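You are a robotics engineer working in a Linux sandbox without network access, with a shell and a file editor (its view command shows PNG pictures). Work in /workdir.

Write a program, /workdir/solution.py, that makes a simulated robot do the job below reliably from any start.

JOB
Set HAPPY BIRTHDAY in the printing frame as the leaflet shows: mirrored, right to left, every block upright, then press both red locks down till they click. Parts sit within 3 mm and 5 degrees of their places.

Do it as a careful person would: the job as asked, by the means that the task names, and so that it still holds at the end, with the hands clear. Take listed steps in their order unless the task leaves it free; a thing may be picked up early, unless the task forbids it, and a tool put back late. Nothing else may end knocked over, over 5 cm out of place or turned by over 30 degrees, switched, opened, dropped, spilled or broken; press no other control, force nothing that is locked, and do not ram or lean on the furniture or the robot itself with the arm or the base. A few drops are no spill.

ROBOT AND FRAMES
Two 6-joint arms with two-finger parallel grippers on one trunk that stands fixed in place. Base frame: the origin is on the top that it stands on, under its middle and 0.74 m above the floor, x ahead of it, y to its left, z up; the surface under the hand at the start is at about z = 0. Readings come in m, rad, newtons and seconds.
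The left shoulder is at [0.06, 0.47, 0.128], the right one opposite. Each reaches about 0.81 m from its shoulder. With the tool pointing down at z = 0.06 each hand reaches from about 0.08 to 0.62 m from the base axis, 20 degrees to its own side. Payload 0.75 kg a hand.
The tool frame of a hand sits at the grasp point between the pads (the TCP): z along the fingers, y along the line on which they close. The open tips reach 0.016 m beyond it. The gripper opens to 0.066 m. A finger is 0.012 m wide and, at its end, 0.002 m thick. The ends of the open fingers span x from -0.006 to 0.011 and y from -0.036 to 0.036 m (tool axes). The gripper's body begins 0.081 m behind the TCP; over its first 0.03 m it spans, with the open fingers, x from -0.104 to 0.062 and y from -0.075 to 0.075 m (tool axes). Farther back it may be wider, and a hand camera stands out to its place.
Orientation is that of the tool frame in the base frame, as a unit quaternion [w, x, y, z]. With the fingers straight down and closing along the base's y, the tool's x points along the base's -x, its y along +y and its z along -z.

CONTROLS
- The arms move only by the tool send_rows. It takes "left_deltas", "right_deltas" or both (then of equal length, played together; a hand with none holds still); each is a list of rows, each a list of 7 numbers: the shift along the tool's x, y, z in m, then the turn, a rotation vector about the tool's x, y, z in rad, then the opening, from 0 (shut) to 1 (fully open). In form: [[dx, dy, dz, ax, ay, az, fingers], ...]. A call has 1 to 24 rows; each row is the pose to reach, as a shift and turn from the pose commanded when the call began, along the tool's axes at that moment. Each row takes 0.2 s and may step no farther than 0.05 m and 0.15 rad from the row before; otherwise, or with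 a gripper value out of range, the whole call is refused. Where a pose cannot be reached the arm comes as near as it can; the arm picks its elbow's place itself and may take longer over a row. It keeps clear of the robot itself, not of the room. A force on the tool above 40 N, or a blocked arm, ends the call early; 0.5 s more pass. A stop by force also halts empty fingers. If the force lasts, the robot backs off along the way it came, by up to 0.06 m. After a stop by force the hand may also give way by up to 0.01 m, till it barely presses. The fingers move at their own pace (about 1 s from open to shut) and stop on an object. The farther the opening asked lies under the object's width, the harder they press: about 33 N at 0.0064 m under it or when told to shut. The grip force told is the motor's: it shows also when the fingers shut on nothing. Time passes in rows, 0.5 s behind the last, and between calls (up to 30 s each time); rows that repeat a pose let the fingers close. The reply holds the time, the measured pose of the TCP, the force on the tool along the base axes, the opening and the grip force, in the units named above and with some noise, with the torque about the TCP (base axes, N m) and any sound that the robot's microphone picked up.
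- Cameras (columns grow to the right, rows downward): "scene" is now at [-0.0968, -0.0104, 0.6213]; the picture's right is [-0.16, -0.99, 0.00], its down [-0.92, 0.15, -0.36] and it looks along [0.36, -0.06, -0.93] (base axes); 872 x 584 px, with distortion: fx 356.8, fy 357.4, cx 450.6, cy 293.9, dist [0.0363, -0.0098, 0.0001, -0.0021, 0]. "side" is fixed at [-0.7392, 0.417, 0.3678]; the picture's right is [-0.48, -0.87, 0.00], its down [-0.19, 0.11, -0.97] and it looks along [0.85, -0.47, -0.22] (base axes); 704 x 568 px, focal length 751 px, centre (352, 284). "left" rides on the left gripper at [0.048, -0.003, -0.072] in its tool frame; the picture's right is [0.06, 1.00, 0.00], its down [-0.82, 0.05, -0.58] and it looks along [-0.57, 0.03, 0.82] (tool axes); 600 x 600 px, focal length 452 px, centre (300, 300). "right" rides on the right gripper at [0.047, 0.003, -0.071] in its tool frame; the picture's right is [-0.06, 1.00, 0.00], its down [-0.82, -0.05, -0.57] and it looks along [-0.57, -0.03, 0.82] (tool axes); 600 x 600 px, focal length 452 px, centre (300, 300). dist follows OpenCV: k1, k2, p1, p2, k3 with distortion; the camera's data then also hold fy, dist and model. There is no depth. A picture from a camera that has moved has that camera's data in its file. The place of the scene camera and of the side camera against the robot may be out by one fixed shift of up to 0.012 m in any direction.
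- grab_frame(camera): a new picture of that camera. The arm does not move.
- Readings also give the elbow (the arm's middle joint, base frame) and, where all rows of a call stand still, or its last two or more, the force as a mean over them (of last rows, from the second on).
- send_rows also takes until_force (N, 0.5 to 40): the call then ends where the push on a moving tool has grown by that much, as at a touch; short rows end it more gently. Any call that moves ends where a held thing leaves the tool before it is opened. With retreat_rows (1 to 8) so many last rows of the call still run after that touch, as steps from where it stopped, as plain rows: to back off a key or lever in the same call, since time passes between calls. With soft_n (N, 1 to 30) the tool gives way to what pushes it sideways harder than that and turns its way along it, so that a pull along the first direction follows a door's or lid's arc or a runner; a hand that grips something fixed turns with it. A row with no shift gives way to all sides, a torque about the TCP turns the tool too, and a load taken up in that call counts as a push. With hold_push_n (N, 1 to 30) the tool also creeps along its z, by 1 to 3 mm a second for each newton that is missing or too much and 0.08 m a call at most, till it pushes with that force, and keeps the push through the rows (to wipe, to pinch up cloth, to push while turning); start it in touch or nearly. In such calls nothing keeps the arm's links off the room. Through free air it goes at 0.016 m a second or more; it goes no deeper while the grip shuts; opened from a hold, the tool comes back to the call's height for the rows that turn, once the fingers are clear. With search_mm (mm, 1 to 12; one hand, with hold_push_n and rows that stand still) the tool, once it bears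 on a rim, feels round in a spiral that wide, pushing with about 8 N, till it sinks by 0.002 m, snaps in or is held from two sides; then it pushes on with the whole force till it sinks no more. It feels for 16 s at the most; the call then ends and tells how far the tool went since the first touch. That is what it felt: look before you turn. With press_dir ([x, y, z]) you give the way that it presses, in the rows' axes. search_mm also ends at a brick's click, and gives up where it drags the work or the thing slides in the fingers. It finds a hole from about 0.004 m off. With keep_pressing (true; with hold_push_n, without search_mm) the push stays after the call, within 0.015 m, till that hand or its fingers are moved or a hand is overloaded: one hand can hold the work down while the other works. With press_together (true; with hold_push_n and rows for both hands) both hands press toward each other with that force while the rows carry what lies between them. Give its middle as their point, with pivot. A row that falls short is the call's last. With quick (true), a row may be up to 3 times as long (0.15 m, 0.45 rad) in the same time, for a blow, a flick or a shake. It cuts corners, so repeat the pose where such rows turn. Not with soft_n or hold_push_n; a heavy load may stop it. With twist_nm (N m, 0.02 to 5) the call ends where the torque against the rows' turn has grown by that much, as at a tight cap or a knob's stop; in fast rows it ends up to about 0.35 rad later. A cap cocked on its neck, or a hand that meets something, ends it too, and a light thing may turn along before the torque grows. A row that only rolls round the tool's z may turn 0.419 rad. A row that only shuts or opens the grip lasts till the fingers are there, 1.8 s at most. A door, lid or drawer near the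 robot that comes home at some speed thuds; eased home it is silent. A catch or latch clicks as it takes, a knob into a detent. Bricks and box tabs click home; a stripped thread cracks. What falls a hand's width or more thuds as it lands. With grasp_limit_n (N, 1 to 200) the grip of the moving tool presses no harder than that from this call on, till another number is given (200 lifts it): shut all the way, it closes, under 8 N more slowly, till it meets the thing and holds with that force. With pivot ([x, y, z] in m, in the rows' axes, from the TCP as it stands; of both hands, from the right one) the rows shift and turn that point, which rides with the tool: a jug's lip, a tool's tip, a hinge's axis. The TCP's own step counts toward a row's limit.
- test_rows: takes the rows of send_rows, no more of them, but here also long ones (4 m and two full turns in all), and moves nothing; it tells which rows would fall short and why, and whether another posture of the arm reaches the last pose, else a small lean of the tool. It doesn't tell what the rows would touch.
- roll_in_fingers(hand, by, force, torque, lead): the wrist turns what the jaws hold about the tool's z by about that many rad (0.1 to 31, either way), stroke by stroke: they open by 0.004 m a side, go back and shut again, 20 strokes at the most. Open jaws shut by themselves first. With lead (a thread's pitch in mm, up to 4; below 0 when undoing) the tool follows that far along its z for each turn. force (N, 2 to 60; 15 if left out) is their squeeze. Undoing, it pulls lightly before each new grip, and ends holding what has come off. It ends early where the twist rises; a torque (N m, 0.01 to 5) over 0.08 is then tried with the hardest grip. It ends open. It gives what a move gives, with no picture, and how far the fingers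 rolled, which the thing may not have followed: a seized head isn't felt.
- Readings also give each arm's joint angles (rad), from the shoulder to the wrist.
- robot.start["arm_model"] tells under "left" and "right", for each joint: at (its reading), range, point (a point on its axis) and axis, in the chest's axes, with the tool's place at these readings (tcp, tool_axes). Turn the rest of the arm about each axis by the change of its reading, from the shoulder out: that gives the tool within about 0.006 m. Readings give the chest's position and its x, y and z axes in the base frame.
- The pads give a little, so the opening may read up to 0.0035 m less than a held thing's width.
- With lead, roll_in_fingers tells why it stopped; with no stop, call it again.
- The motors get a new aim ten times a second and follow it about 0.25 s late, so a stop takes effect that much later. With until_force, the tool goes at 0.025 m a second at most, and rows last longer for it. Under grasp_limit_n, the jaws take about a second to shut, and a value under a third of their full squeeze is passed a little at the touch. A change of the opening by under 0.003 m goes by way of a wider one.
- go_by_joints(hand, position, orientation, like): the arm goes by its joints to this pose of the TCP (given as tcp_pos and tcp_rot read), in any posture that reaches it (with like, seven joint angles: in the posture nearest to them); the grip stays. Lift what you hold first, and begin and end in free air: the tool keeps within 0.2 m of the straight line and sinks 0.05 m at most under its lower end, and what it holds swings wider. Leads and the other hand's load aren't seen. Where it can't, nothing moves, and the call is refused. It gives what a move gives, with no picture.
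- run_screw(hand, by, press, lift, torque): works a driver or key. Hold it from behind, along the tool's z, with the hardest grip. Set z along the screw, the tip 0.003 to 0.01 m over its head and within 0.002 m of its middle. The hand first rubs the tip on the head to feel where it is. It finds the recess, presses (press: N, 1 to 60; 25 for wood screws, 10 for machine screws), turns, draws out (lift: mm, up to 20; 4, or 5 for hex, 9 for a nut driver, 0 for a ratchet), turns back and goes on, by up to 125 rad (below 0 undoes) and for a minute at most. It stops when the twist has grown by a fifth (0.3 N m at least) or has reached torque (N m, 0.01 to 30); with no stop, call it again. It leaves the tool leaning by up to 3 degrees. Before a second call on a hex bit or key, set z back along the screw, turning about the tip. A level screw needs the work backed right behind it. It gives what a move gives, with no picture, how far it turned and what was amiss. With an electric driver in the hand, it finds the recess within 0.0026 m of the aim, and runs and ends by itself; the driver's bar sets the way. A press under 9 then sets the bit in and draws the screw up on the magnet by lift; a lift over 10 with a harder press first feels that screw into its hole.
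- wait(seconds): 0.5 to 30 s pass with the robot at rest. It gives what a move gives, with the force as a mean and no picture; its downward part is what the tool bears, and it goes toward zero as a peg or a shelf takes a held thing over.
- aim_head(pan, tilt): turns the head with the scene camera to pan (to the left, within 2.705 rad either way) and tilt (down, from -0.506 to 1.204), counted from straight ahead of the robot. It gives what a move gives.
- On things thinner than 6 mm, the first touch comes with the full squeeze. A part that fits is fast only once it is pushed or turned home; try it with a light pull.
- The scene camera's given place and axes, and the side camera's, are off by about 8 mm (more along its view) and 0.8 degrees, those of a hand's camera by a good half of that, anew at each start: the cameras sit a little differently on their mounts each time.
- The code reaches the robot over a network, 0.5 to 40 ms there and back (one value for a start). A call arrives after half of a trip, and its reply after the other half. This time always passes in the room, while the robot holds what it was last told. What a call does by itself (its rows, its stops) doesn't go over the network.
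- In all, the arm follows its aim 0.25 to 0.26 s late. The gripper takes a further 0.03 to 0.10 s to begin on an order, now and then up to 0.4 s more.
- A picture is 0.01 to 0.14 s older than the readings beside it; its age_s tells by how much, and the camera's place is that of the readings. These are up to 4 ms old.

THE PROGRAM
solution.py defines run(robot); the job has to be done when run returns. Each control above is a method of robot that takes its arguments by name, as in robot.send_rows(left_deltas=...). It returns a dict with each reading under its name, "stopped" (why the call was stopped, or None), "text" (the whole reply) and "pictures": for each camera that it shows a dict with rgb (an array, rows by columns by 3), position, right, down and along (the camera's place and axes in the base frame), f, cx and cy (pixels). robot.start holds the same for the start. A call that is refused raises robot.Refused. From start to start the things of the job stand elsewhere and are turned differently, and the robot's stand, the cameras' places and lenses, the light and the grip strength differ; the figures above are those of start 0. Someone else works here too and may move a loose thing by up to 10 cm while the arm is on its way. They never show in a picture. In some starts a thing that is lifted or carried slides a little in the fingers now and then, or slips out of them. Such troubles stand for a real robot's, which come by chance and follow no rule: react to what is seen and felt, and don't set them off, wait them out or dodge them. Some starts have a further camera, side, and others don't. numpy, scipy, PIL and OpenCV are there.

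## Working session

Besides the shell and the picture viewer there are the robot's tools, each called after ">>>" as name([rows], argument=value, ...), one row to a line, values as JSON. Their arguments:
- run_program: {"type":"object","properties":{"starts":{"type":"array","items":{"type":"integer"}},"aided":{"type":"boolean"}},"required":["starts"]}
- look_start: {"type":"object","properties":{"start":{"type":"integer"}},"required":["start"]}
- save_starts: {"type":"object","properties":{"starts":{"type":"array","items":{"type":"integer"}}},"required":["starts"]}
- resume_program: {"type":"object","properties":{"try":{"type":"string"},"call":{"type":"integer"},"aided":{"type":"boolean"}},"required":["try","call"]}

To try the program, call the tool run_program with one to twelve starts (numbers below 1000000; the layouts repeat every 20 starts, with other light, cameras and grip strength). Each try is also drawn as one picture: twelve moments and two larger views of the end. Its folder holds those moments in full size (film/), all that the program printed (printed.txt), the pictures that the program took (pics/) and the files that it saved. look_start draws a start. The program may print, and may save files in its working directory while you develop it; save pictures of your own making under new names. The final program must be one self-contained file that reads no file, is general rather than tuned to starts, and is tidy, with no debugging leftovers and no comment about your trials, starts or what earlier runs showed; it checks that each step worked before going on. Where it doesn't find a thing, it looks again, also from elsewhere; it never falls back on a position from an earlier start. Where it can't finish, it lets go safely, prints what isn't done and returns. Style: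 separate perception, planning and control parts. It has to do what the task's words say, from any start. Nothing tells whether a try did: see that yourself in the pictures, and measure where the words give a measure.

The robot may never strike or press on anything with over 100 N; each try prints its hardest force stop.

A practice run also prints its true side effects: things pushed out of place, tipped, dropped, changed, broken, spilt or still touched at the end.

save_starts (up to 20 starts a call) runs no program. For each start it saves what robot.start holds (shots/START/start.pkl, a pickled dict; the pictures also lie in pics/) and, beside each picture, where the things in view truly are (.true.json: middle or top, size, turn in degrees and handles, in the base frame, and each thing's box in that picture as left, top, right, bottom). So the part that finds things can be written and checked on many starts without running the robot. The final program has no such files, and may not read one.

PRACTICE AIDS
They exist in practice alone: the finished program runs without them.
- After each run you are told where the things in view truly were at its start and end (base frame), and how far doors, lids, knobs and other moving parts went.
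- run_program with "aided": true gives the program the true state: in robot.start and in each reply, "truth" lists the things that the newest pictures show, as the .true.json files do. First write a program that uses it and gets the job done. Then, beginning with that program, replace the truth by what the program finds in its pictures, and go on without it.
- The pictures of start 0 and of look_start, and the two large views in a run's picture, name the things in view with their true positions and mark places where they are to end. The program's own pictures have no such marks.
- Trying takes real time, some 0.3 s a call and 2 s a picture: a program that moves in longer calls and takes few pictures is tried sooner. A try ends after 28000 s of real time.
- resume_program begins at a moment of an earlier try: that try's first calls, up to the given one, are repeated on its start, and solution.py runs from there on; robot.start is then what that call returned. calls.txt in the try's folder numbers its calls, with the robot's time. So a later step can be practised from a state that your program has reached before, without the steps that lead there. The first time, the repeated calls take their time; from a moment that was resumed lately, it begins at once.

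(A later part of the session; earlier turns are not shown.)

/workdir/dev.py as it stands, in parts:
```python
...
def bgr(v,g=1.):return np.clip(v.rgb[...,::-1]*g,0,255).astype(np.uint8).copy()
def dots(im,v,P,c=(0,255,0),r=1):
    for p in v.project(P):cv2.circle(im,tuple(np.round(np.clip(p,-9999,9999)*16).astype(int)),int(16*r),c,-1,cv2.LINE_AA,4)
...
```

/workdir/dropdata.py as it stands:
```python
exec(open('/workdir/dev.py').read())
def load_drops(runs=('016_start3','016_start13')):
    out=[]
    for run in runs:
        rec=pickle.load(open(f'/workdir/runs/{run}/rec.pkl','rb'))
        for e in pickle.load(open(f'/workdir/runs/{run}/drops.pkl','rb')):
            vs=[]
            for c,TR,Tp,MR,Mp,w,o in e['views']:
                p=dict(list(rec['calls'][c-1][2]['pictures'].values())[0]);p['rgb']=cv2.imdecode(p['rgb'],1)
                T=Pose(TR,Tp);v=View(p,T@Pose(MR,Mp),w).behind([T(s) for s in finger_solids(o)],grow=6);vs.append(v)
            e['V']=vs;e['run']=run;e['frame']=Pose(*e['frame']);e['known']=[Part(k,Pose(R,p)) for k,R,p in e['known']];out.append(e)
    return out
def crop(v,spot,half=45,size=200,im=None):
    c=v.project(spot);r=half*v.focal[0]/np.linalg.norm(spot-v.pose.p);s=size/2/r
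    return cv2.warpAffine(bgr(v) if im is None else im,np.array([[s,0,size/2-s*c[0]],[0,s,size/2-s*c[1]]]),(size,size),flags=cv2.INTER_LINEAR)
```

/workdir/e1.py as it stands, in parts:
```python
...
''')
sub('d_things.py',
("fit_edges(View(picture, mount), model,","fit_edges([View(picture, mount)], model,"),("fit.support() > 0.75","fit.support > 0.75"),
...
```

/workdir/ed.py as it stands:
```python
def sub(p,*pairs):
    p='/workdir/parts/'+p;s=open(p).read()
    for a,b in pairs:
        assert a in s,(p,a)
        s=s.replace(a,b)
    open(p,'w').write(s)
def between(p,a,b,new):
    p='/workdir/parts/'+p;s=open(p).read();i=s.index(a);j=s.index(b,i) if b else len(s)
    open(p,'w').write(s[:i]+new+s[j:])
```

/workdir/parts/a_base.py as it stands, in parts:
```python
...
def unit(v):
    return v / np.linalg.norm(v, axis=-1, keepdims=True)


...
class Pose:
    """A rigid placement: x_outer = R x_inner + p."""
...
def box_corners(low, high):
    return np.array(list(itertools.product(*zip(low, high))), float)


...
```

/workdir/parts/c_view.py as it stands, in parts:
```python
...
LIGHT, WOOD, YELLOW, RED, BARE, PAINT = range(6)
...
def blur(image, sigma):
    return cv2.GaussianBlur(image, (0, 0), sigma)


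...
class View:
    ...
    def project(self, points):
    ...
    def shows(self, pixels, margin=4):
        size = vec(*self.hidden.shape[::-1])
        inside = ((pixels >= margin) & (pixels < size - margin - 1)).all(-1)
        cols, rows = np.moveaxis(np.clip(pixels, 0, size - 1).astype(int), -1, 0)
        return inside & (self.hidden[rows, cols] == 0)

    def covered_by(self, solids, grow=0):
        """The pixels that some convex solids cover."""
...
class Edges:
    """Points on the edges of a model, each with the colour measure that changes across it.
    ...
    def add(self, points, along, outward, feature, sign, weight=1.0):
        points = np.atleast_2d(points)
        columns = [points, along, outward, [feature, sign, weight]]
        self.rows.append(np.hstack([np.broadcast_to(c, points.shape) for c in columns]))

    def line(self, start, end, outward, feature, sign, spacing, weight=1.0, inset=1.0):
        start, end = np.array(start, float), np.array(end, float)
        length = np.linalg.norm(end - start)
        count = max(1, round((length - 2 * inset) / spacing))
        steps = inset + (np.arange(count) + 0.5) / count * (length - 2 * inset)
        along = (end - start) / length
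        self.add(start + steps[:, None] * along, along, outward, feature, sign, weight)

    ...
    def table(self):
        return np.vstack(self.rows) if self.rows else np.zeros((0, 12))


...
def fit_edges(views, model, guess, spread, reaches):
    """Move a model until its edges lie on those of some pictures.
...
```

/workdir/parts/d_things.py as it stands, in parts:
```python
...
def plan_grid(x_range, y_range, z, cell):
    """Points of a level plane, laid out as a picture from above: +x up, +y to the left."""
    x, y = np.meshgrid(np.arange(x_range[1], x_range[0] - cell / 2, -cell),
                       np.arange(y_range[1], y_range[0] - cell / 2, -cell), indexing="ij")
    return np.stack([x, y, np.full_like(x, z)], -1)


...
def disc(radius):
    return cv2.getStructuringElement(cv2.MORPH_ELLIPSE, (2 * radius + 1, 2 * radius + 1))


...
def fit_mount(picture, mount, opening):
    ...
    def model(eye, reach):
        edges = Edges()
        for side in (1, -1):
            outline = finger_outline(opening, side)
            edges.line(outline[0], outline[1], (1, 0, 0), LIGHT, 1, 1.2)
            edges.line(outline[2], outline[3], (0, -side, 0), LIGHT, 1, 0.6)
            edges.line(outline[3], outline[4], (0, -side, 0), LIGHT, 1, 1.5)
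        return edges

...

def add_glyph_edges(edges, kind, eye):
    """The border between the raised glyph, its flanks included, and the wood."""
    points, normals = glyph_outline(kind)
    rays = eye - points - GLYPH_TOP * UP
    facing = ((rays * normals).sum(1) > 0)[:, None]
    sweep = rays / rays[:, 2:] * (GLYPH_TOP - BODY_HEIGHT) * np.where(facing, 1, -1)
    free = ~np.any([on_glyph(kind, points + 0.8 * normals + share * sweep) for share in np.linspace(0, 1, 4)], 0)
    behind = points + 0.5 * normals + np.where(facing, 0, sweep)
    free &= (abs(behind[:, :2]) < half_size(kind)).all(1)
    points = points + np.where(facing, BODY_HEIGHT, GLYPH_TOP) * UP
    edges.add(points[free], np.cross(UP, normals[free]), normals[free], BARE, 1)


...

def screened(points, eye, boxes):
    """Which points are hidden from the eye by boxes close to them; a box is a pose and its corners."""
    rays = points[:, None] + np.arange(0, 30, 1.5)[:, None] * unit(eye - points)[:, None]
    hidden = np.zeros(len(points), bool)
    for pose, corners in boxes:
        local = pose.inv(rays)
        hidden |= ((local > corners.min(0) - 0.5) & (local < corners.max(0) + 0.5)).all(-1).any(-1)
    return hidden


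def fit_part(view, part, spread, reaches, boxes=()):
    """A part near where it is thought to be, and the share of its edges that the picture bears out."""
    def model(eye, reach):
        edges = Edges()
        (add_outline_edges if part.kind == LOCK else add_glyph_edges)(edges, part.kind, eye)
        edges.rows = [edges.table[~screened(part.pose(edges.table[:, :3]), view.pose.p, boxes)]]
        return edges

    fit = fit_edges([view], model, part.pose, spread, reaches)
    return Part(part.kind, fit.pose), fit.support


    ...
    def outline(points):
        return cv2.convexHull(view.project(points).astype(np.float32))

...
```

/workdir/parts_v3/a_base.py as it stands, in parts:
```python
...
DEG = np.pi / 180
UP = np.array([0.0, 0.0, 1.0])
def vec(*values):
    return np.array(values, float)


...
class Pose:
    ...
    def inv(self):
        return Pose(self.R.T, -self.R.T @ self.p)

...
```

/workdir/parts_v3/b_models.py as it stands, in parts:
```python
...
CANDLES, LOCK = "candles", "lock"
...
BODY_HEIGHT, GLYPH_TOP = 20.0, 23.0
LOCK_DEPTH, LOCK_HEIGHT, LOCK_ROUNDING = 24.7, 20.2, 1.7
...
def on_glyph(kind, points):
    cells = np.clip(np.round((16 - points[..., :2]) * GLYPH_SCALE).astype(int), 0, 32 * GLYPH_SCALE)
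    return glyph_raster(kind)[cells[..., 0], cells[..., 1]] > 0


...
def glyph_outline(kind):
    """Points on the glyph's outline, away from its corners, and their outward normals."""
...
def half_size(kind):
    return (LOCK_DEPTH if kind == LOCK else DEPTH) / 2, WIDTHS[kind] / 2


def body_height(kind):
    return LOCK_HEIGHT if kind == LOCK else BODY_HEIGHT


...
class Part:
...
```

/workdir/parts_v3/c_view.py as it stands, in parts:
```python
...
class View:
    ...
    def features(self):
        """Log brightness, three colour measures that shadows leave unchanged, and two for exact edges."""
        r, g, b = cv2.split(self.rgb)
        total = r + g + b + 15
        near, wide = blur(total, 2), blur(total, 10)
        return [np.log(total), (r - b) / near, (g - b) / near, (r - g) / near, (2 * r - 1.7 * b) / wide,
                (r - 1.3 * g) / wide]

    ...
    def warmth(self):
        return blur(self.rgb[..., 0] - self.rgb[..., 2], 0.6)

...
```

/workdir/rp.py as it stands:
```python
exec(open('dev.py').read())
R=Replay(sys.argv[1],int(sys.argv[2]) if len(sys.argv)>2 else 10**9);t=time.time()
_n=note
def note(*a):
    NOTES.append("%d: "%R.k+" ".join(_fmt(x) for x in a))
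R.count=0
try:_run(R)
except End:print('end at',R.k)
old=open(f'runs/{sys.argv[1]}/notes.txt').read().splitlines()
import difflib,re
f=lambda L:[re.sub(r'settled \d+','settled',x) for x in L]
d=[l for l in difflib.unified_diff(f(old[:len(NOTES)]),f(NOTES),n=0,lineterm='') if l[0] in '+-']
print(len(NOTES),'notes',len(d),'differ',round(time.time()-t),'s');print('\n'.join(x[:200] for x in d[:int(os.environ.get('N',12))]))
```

```bash
cd /workdir; cat > e2.py <<'E'
from ed import *
between('d_things.py','def add_glyph_edges','def screened','''def glyph_edges(kind, eye):
    """The border between the raised glyph, its flanks included, and the wood."""
    points, normals = glyph_outline(kind)
    rays = eye - points - GLYPH_TOP * UP
    facing = ((rays * normals).sum(1) > 0)[:, None]
    sweep = rays / rays[:, 2:] * (GLYPH_TOP - BODY_HEIGHT) * np.where(facing, 1, -1)
    free = ~np.any([on_glyph(kind, points + 0.8 * normals + share * sweep) for share in np.linspace(0, 1, 4)], 0)
    behind = points + 0.5 * normals + np.where(facing, 0, sweep)
    free &= (abs(behind[:, :2]) < half_size(kind)).all(1)
    points = points + np.where(facing, BODY_HEIGHT, GLYPH_TOP) * UP
    edges = Edges()
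    edges.add(points[free], np.cross(UP, normals[free]), normals[free], BARE, 1)
    return edges


def body_edges(kind, eye, spacing=1.0):
    """The edges of a block's body that are turned to the eye; of a lock, which is rounded, only its outline."""
    rounding, feature, sign = (LOCK_ROUNDING, PAINT, -1) if kind == LOCK else (0.0, LIGHT, 0)
    half = vec(*half_size(kind), body_height(kind) / 2) - rounding
    middle, axes, edges = body_height(kind) / 2 * UP, np.eye(3), Edges()
    for (i, j, k), a, b in itertools.product(((0, 1, 2), (1, 2, 0), (2, 0, 1)), (1, -1), (1, -1)):
        centre = middle + a * half[i] * axes[i] + b * half[j] * axes[j]
        ray = eye - centre
        faces_seen = sum((a * ray[i] > 0, b * ray[j] > 0))
        if faces_seen == 1 or faces_seen == 2 and kind != LOCK:
            outward = unit(ray[j] * axes[i] - ray[i] * axes[j])
            outward *= np.sign(outward @ (centre - middle))
            centre += rounding * outward
            edges.line(centre - half[k] * axes[k], centre + half[k] * axes[k], outward, feature, sign, spacing)
    return edges


''')
sub('d_things.py',("""        edges = Edges()
        (add_outline_edges if part.kind == LOCK else add_glyph_edges)(edges, part.kind, eye)
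""","""        edges = (glyph_edges if glyph_shows else body_edges)(part.kind, eye)
"""),
("""    fit = fit_edges([view], model, part.pose, spread, reaches)
    return Part(""","""    glyph_shows = part.kind != LOCK and unit(part.pose.inv(view.pose.p) - GLYPH_TOP * UP)[2] > 0.3
    fit = fit_edges([view], model, part.pose, spread, reaches)
    return Part("""))
E
python3 e2.py; python3 rp.py 017_start20
cat > t44.py <<'E'
exec(open('dropdata.py').read())
D=load_drops();res=pickle.load(open('m.pkl','rb'))
CUBE=Rotation.create_group('O').as_matrix()
def about_body(part,R):
    half=body_height(part.kind)/2*UP
    return Part(part.kind,Pose(R,part.pose(half)-R@half))
def refine(V,part):
    f=fit_edges(V,lambda eye,reach:body_edges(part.kind,eye),part.pose,[3,3,3,.15,.15,.15],(8,5,3,2))
    return Part(part.kind,f.pose),f.support
@lru_cache
def glyph_points(kind):
    g=plan_grid((-14,14),(-14,14),0,.3);p=g[on_glyph(kind,g)]
    return np.vstack([p+z*UP for z in np.arange(BODY_HEIGHT+.5,GLYPH_TOP+.1,.5)])
def render(v,part):
    x,y=half_size(part.kind)
    body=v.covered_by([part.pose(box_corners((-x,-y,0),(x,y,BODY_HEIGHT)))])>0
    ink=np.zeros_like(body);px=v.project(part.pose(glyph_points(part.kind)));px=np.round(px[v.shows(px)]).astype(int)
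    ink[px[:,1],px[:,0]]=True
    if part.pose.inv(v.pose.p)[2]<BODY_HEIGHT: ink&=~body
    return body&~ink&(v.hidden==0),ink
def look_score(v,part,dbg=False):
    wood,ink=render(v,part)
    woody=np.clip(v.features[WOOD]/0.12,0,1)
    light=v.features[LIGHT];ref=np.percentile(light[wood],80)
    inky=np.clip((ref-light-.5)/.5,0,1)*(1-woody)
    if dbg: return woody,inky
    return ((2*inky[ink]-1).sum()+(woody[wood]-1).sum())/max((wood|ink).sum(),1)
rows=[]
for i,m in res.items():
    e=D[i];t=time.time();kind=e['kind'] if i!=25 else 'I';V=[v.behind([p.corners for p in e['known']],2) for v in e['V'][1:]]
    out=[]
    for s,R,p in m[:1]:
        p0=Part(kind,Pose(R,p))
        for P in [c for c in CUBE if (c.sum(0)[:2]>0).all()]:
            q,sup=refine(V,about_body(p0,R@P))
            for F in ((1,1,1),(1,-1,-1),(-1,1,-1),(-1,-1,1)):
                r=about_body(q,q.pose.R*F)
                out.append((sup,0 if kind==LOCK else np.mean([look_score(v,r) for v in V]),r))
    out.sort(key=lambda x:-(x[0]+2*x[1]));b=out[0][2];tr=e['truth']
    print(i,kind,round(time.time()-t,1),[(round(a,2),round(float(c),2),int(r.pose.tilt/DEG)) for a,c,r in out[:6]],round(b.bottom,1),tr and tr['tilt'])
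    ims=[]
    for v in V:
        im=bgr(v);dots(im,v,b.pose(body_edges(kind,b.pose.inv(v.pose.p),2).table[:,:3]),(0,255,0),.7)
        if kind!=LOCK:
            w,k=render(v,b);im[k,2]=160
        ims.append(crop(v,b.middle,26,160,im))
    if kind!=LOCK:
        a,c=look_score(v,b,True);ims.append(crop(v,b.middle,26,160,(np.dstack([c,a,c])*255).astype(np.uint8)))
    else: ims.append(ims[0]*0)
    rows.append(np.hstack(ims))
while len(rows)%3:rows.append(rows[0]*0)
n=len(rows)//3
cv2.imwrite('v/m.png',np.hstack([np.vstack(rows[k*n:k*n+n]) for k in range(3)]))
E
python3 t44.py | sed 's/np.float64//g'
```

```text
Both rows are set and locked.
410 notes 0 differ 18 s

0 R 0.5 [((0.78), -0.0, 178), ((0.78), -0.0, 178), ((0.78), -0.05, 89), ((0.78), -0.06, 89), ((0.78), -0.17, 90), ((0.78), -0.17, 90)] 8.1 180
1 P 0.5 [((0.67), -0.02, 174), ((0.67), -0.02, 174), ((0.7), -0.05, 89), ((0.7), -0.07, 89), ((0.7), -0.08, 90), ((0.7), -0.09, 90)] 3.4 90
2 Y 0.4 [((0.72), -0.01, 90), ((0.72), -0.02, 90), ((0.63), -0.02, 177), ((0.63), -0.02, 177), ((0.57), -0.02, 92), ((0.61), -0.05, 91)] 8.6 90
3 P 0.5 [((0.67), -0.01, 162), ((0.67), -0.01, 162), ((0.69), -0.03, 82), ((0.69), -0.03, 97), ((0.69), -0.03, 82), ((0.69), -0.06, 97)] 6.3 85
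4 lock 0.2 [((0.56), 0.0, 68), ((0.56), 0.0, 111), ((0.56), 0.0, 111), ((0.56), 0.0, 68), ((0.51), 0.0, 168), ((0.51), 0.0, 11)] -1.4 None
6 I 0.4 [((0.64), -0.02, 93), ((0.64), -0.02, 93), ((0.46), 0.0, 174), ((0.46), -0.0, 174), ((0.63), -0.09, 92), ((0.63), -0.09, 92)] 5.5 90
7 B 0.5 [((0.74), -0.0, 178), ((0.74), -0.0, 178), ((0.74), -0.04, 88), ((0.74), -0.05, 88), ((0.53), -0.01, 170), ((0.53), -0.01, 170)] 3.1 90
8 T 0.4 [((0.63), -0.05, 2), ((0.63), -0.19, 177), ((0.63), -0.19, 177), ((0.63), -0.19, 2), ((0.63), -0.19, 92), ((0.63), -0.2, 92)] 17.1 0
10 A 0.5 [((0.68), 0.05, 32), ((0.68), -0.13, 32), ((0.68), -0.16, 147), ((0.68), -0.16, 147), ((0.53), -0.1, 31), ((0.66), -0.17, 124)] 8.7 31
13 P 0.4 [((0.62), -0.23, 89), ((0.62), -0.23, 89), ((0.49), -0.18, 175), ((0.49), -0.18, 175), ((0.55), -0.23, 85), ((0.49), -0.21, 90)] 8.5 90
15 P 0.4 [((0.67), -0.02, 112), ((0.67), -0.02, 112), ((0.64), -0.01, 157), ((0.64), -0.01, 157), ((0.47), -0.03, 115), ((0.67), -0.14, 67)] 6.9 114
16 lock 0.2 [((0.75), 0.0, 90), ((0.75), 0.0, 89), ((0.75), 0.0, 89), ((0.75), 0.0, 90), ((0.48), 0.0, 80), ((0.48), 0.0, 99)] -0.6 None
18 I 0.4 [((0.74), -0.05, 83), ((0.74), -0.05, 83), ((0.74), -0.12, 96), ((0.74), -0.12, 96), ((0.5), -0.01, 160), ((0.5), -0.01, 160)] 5.7 90
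20 T 0.5 [((0.71), -0.04, 34), ((0.71), -0.13, 34), ((0.71), -0.14, 145), ((0.71), -0.14, 145), ((0.71), -0.15, 89), ((0.71), -0.15, 89)] 5.7 29
24 A 0.5 [((0.78), 0.01, 32), ((0.78), -0.19, 147), ((0.78), -0.19, 147), ((0.78), -0.2, 32), ((0.68), -0.24, 82), ((0.68), -0.25, 82)] 3.8 30
25 I 0.4 [((0.64), -0.01, 163), ((0.64), -0.01, 163), ((0.71), -0.06, 78), ((0.71), -0.06, 78), ((0.71), -0.13, 101), ((0.71), -0.13, 101)] 2.5 None
```

View /workdir/v/m.png

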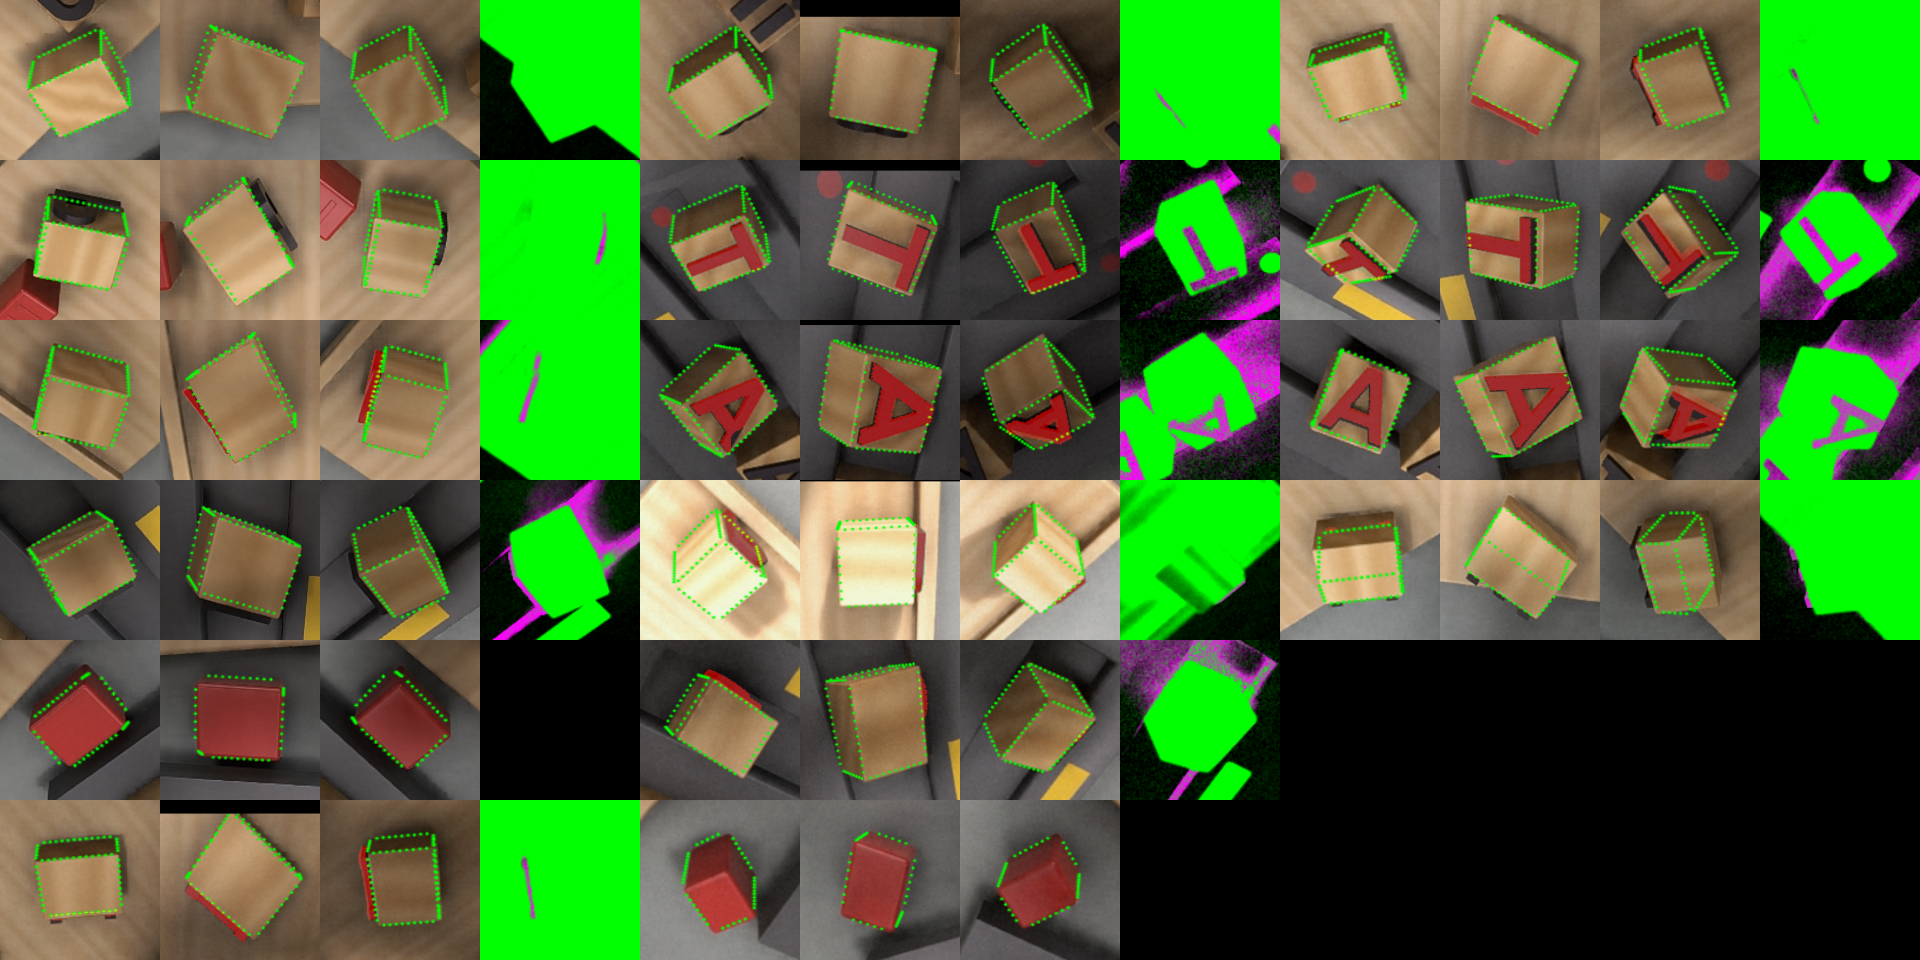

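```bash
cd /workdir; python3 - <<'E'
s=open('t44.py').read()
a=s.index('def look_score');b=s.index('rows=[]')
s=s[:a]+'''def look_score(v,part,dbg=False):
    wood,ink=render(v,part)
    if not wood.any(): return 0
    light=v.features[LIGHT]
    cold=np.clip(2-5*v.warmth/np.percentile(v.warmth[wood],80),0,1)
    dark=np.clip((np.percentile(light[wood],80)-light-.3)/.5,0,1)
    inky=cold*dark
    if dbg: return 1-cold,inky
    return ((2*inky[ink]-1).sum()-cold[wood].sum())/max((wood|ink).sum(),1)
def own(v,part):
    f=fit_edges([v],lambda eye,reach:body_edges(part.kind,eye),part.pose,[1,1,1,.01,.01,.01],(5,3,2))
    return Part(part.kind,f.pose),f.support
'''+s[b:]
s=s.replace("""            for F in""","""            Q=[own(v,q) for v in V];sup=np.mean([x[1] for x in Q])
            for F in""").replace("np.mean([look_score(v,r) for v in V]),r))","np.mean([look_score(v,about_body(x,x.pose.R*F)) for v,(x,_) in zip(V,Q)]),r,[about_body(x,x.pose.R*F) for x,_ in Q]))")
s=s.replace("for a,c,r in out","for a,c,r,_ in out").replace("    for v in V:\n        im","    for v,b in zip(V,out[0][3]):\n        im").replace("x[0]+2*x[1]","x[0]+4*x[1]").replace("round(float(c),2)","round(float(c),3)").replace("round(a,2)","round(float(a),2)")
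open('t44.py','w').write(s)
E
python3 t44.py | sed 's/np.float64//g'
```

```text
0 R 0.7 [(0.9, -0.003, 178), (0.9, -0.003, 178), (0.9, -0.047, 89), (0.9, -0.059, 89), (0.59, -0.057, 87), (0.59, -0.066, 87)] 8.1 180
1 P 0.7 [(0.83, 0.076, 89), (0.83, 0.017, 89), (0.55, 0.043, 90), (0.68, -0.059, 174), (0.68, -0.059, 174), (0.55, -0.028, 90)] 7.9 90
2 Y 0.6 [(0.85, 0.019, 90), (0.85, 0.0, 90), (0.7, -0.029, 177), (0.7, -0.029, 177), (0.57, -0.003, 92), (0.57, -0.027, 92)] 8.6 90
3 P 0.6 [(0.73, 0.002, 97), (0.73, 0.002, 82), (0.61, 0.032, 97), (0.73, -0.008, 82), (0.73, -0.019, 97), (0.61, 0.0, 97)] 9.4 85
4 lock 0.3 [(0.67, 0.0, 68), (0.67, 0.0, 111), (0.67, 0.0, 111), (0.67, 0.0, 68), (0.58, 0.0, 168), (0.58, 0.0, 11)] -1.4 None
6 I 0.6 [(0.74, 0.011, 93), (0.74, 0.011, 93), (0.53, -0.01, 89), (0.53, -0.01, 89), (0.44, -0.005, 174), (0.44, -0.005, 174)] 5.5 90
7 B 0.7 [(0.81, -0.0, 178), (0.81, -0.0, 178), (0.81, -0.002, 88), (0.81, -0.014, 88), (0.57, -0.011, 88), (0.57, -0.014, 88)] 3.1 90
8 T 0.6 [(0.75, 0.093, 2), (0.75, -0.109, 2), (0.75, -0.219, 92), (0.75, -0.224, 92), (0.75, -0.235, 177), (0.75, -0.235, 177)] 17.1 0
10 A 0.7 [(0.93, 0.168, 32), (0.93, -0.088, 32), (0.59, -0.057, 31), (0.59, -0.071, 31), (0.93, -0.246, 147), (0.93, -0.246, 147)] 8.7 31
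13 P 0.6 [(0.74, -0.039, 89), (0.74, -0.054, 89), (0.59, -0.044, 175), (0.59, -0.044, 175), (0.63, -0.074, 90), (0.57, -0.066, 85)] 8.5 90
15 P 0.7 [(0.87, 0.005, 112), (0.87, -0.0, 112), (0.77, -0.013, 157), (0.77, -0.013, 157), (0.87, -0.074, 67), (0.87, -0.117, 67)] 6.9 114
16 lock 0.3 [(0.91, 0.0, 90), (0.91, 0.0, 89), (0.91, 0.0, 89), (0.91, 0.0, 90), (0.52, 0.0, 80), (0.52, 0.0, 99)] -0.6 None
18 I 0.6 [(0.81, -0.029, 83), (0.81, -0.029, 83), (0.51, -0.023, 160), (0.51, -0.023, 160), (0.5, -0.037, 76), (0.5, -0.038, 76)] 5.7 90
20 T 0.6 [(0.79, 0.03, 34), (0.79, -0.098, 34), (0.79, -0.182, 89), (0.79, -0.183, 89), (0.79, -0.186, 145), (0.79, -0.187, 145)] 5.7 29
24 A 0.6 [(0.78, 0.164, 32), (0.78, -0.127, 32), (0.56, -0.08, 27), (0.56, -0.155, 27), (0.78, -0.278, 147), (0.78, -0.278, 147)] 3.8 30
25 I 0.6 [(0.81, -0.017, 78), (0.81, -0.017, 78), (0.6, -0.006, 163), (0.6, -0.008, 163), (0.46, -0.04, 91), (0.46, -0.041, 91)] 11.4 None
```

View /workdir/v/m.png

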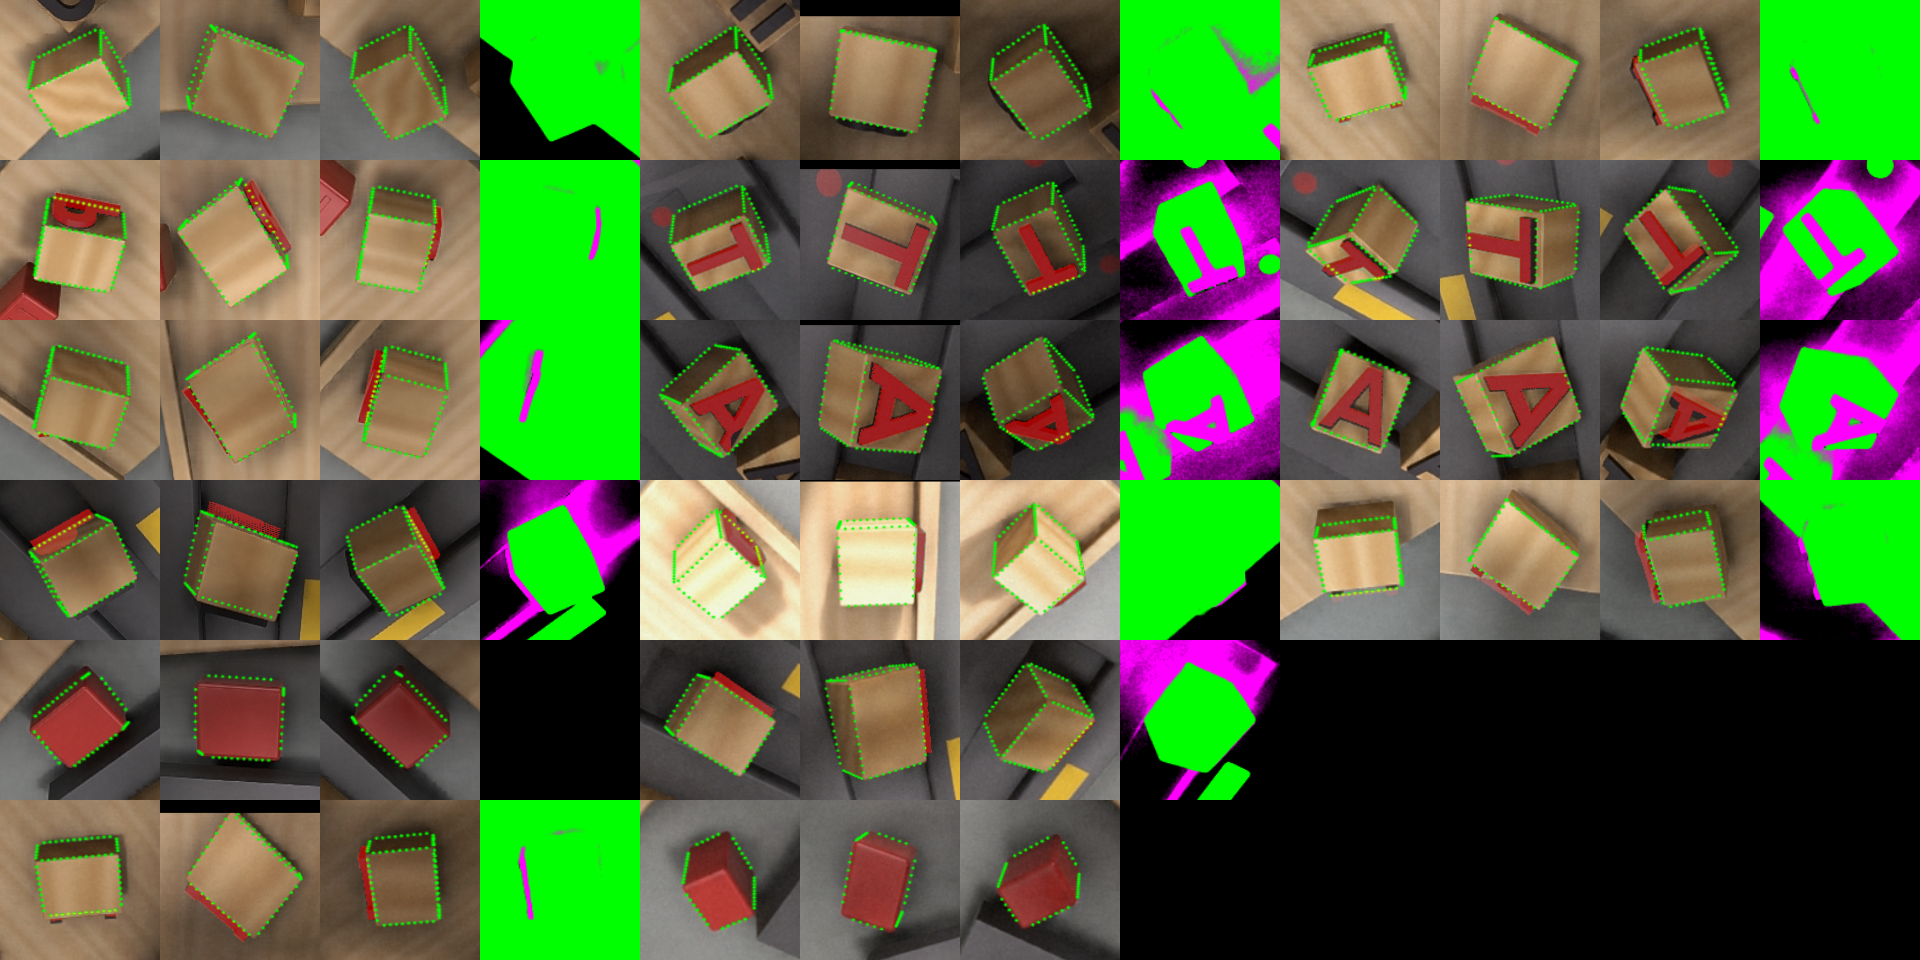

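```bash
cd /workdir; python3 - <<'E'
s=open('t44.py').read()
a=s.index('def look_score');b=s.index('def own')
s=s[:a]+'''def look_score(v,part,dbg=False):
    wood,ink=render(v,part)
    if not hasattr(v,'inky'): v.inky=np.clip(cv2.morphologyEx(blur(v.features[LIGHT],.7),cv2.MORPH_BLACKHAT,disc(9))/.6,0,1)
    if dbg: return v.inky,v.inky
    return (v.inky[ink]-.3).sum()/max((wood|ink).sum(),1)
'''+s[b:]
s=s.replace("x[0]+4*x[1]","x[0]+6*x[1]").replace("in m[:1]","in m[:3]").replace("out[:6]","out[:18:3]")
open('t44.py','w').write(s)
E
python3 t44.py | sed 's/np.float64//g'
```

```text
0 R 1.7 [(0.9, 0.0, 178), (0.9, 0.0, 178), (0.9, -0.007, 89), (0.9, -0.01, 89), (0.9, -0.019, 90), (0.9, -0.021, 90)] 8.1 180
1 P 1.6 [(0.83, 0.044, 89), (0.83, 0.03, 89), (0.83, -0.006, 90), (0.55, 0.038, 90), (0.83, -0.009, 90), (0.55, 0.027, 90)] 7.9 90
2 Y 1.6 [(0.86, 0.031, 90), (0.86, 0.022, 90), (0.7, 0.024, 90), (0.7, 0.018, 90), (0.86, -0.013, 89), (0.85, -0.014, 89)] 7.4 90
3 P 1.6 [(0.73, 0.022, 82), (0.73, 0.013, 82), (0.73, 0.008, 97), (0.73, 0.004, 97), (0.71, 0.0, 161), (0.61, 0.016, 82)] 9.8 85
4 lock 0.9 [(1.0, 0.0, 89), (1.0, 0.0, 89), (1.0, 0.0, 90), (0.67, 0.0, 111), (0.58, 0.0, 168), (0.58, 0.0, 168)] 1.4 None
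6 I 1.4 [(0.74, 0.048, 86), (0.77, 0.042, 89), (0.77, 0.022, 90), (0.74, 0.025, 93), (0.67, 0.008, 92), (0.53, 0.027, 90)] 5.6 90
7 B 1.6 [(0.81, 0.027, 87), (0.81, 0.024, 87), (0.81, 0.009, 91), (0.81, 0.008, 91), (0.82, 0.0, 177), (0.81, 0.0, 178)] 5.8 90
8 T 1.5 [(0.76, 0.102, 2), (0.75, 0.041, 2), (0.76, 0.0, 177), (0.75, 0.0, 177), (0.75, -0.003, 92), (0.75, -0.012, 87)] 17.1 0
10 A 1.6 [(0.93, 0.074, 32), (0.93, 0.012, 32), (0.93, 0.001, 147), (0.93, 0.001, 147), (0.71, 0.01, 123), (0.69, 0.008, 124)] 8.7 31
13 P 1.6 [(0.74, 0.041, 89), (0.74, 0.026, 89), (0.74, 0.002, 90), (0.74, -0.003, 90), (0.63, 0.002, 89), (0.6, 0.0, 175)] 8.5 90
15 P 1.7 [(0.87, 0.006, 112), (0.87, 0.003, 112), (0.87, -0.015, 67), (0.77, 0.0, 157), (0.83, -0.014, 67), (0.83, -0.024, 67)] 6.9 114
16 lock 0.9 [(0.91, 0.0, 90), (0.91, 0.0, 90), (0.91, 0.0, 89), (0.91, 0.0, 89), (0.58, 0.0, 13), (0.58, 0.0, 13)] -0.6 None
18 I 1.5 [(0.88, 0.058, 100), (0.81, 0.051, 96), (0.88, 0.016, 79), (0.81, 0.014, 83), (0.5, 0.044, 103), (0.45, 0.05, 109)] 5.1 90
20 T 1.6 [(0.79, 0.094, 34), (0.79, 0.049, 34), (0.79, 0.005, 145), (0.78, 0.005, 145), (0.79, 0.001, 145), (0.8, -0.004, 89)] 5.7 29
24 A 1.6 [(0.89, 0.099, 31), (0.89, 0.023, 31), (0.89, 0.0, 148), (0.78, 0.0, 147), (0.78, 0.0, 147), (0.53, 0.035, 31)] 7.9 30
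25 I 1.5 [(0.78, 0.01, 93), (0.77, 0.01, 94), (0.78, -0.004, 86), (0.81, -0.01, 101), (0.63, 0.0, 162), (0.6, -0.0, 163)] 12.2 None
```

View /workdir/v/m.png

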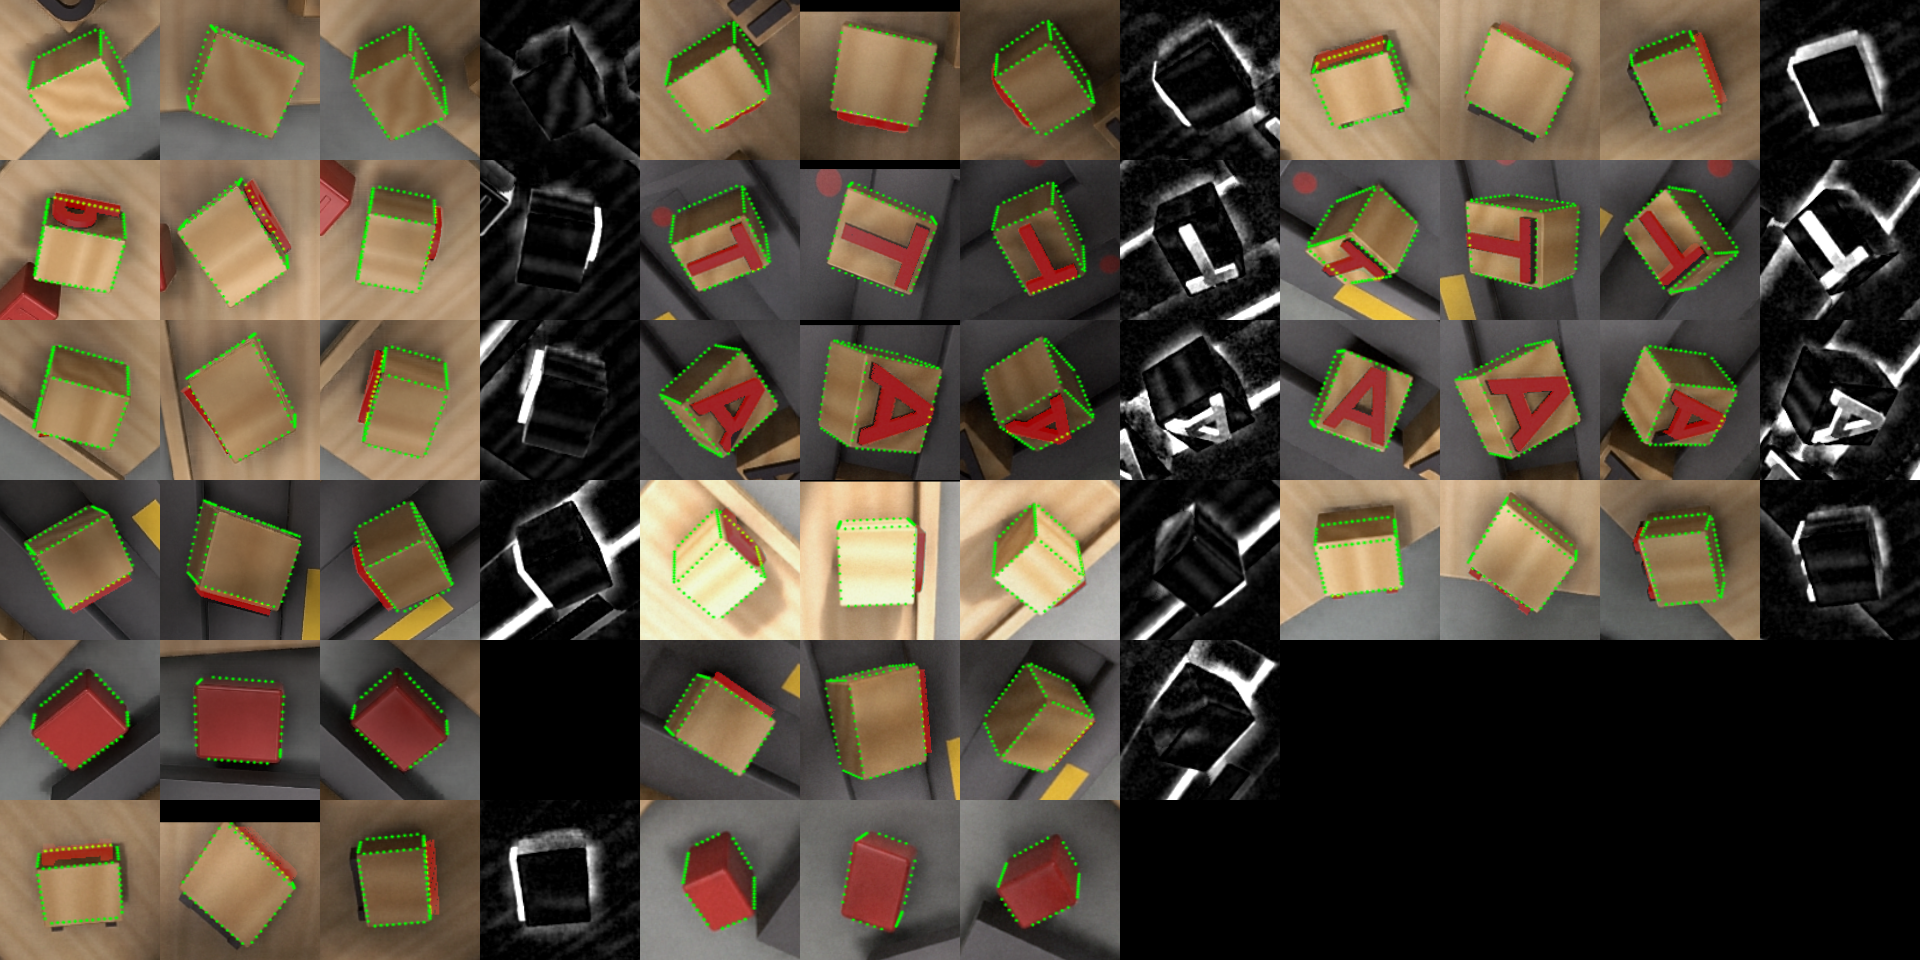

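```bash
cd /workdir; python3 - <<'E'
s=open('t44.py').read()
s=s.replace("""    if dbg: return v.inky,v.inky
    return (v.inky[ink]-.3)""","""    if not wood.any(): return 0
    inky=v.inky*np.clip(2.2-2*v.features[WOOD]/np.median(v.features[WOOD][wood]),0,1)
    if dbg: return inky,inky
    return (inky[ink]-.2)""").replace("x[0]+6*x[1]","x[0]+8*x[1]")
open('t44.py','w').write(s)
E
python3 t44.py | sed 's/np.float64//g'
```

```text
0 R 2.2 [(0.9, 0.0, 178), (0.9, 0.0, 178), (0.9, -0.003, 89), (0.9, -0.004, 89), (0.9, -0.015, 90), (0.9, -0.018, 90)] 8.1 180
1 P 1.9 [(0.83, 0.052, 89), (0.83, 0.037, 89), (0.55, 0.044, 90), (0.55, 0.033, 90), (0.83, -0.005, 90), (0.83, -0.007, 90)] 7.9 90
2 Y 1.9 [(0.86, 0.034, 90), (0.86, 0.025, 90), (0.7, 0.026, 90), (0.67, 0.021, 89), (0.86, -0.017, 89), (0.85, -0.017, 89)] 7.4 90
3 P 1.9 [(0.73, 0.029, 82), (0.73, 0.017, 97), (0.73, 0.016, 82), (0.73, 0.013, 97), (0.61, 0.025, 97), (0.61, 0.022, 82)] 9.8 85
4 lock 0.9 [(1.0, 0.0, 89), (1.0, 0.0, 89), (1.0, 0.0, 90), (0.67, 0.0, 111), (0.58, 0.0, 168), (0.58, 0.0, 168)] 1.4 None
6 I 1.8 [(0.74, 0.031, 93), (0.77, 0.027, 90), (0.77, 0.002, 89), (0.74, 0.005, 86), (0.67, 0.002, 92), (0.53, 0.019, 89)] 5.5 90
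7 B 2.1 [(0.81, 0.029, 87), (0.81, 0.027, 87), (0.82, 0.0, 177), (0.81, 0.0, 178), (0.57, 0.022, 88), (0.58, 0.019, 90)] 5.8 90
8 T 1.9 [(0.76, 0.119, 2), (0.75, 0.056, 2), (0.48, 0.046, 16), (0.76, 0.0, 177), (0.75, -0.001, 92), (0.75, -0.002, 92)] 17.1 0
10 A 2.0 [(0.93, 0.094, 32), (0.93, 0.032, 32), (0.58, 0.045, 30), (0.93, 0.001, 147), (0.93, 0.001, 147), (0.59, 0.04, 31)] 8.7 31
13 P 2.6 [(0.74, 0.014, 89), (0.74, 0.003, 89), (0.54, 0.009, 85), (0.6, 0.0, 175), (0.59, 0.0, 175), (0.58, 0.0, 169)] 8.5 90
15 P 2.2 [(0.87, 0.011, 112), (0.87, 0.006, 112), (0.87, -0.007, 67), (0.77, 0.0, 157), (0.77, 0.0, 157), (0.7, 0.004, 90)] 6.9 114
16 lock 0.9 [(0.91, 0.0, 90), (0.91, 0.0, 90), (0.91, 0.0, 89), (0.91, 0.0, 89), (0.58, 0.0, 13), (0.58, 0.0, 13)] -0.6 None
18 I 1.7 [(0.88, 0.022, 79), (0.81, 0.018, 83), (0.88, -0.013, 100), (0.81, -0.008, 96), (0.5, 0.015, 76), (0.45, 0.011, 70)] 5.7 90
20 T 1.9 [(0.79, 0.104, 34), (0.79, 0.057, 34), (0.61, 0.033, 48), (0.79, 0.005, 145), (0.78, 0.002, 89), (0.79, 0.001, 145)] 5.7 29
24 A 1.8 [(0.89, 0.121, 31), (0.89, 0.043, 31), (0.56, 0.062, 27), (0.56, 0.049, 27), (0.89, 0.0, 148), (0.78, 0.0, 147)] 7.9 30
25 I 1.7 [(0.81, 0.01, 78), (0.78, 0.012, 93), (0.63, -0.001, 162), (0.81, -0.024, 101), (0.78, -0.026, 86), (0.77, -0.026, 85)] 11.4 None
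```

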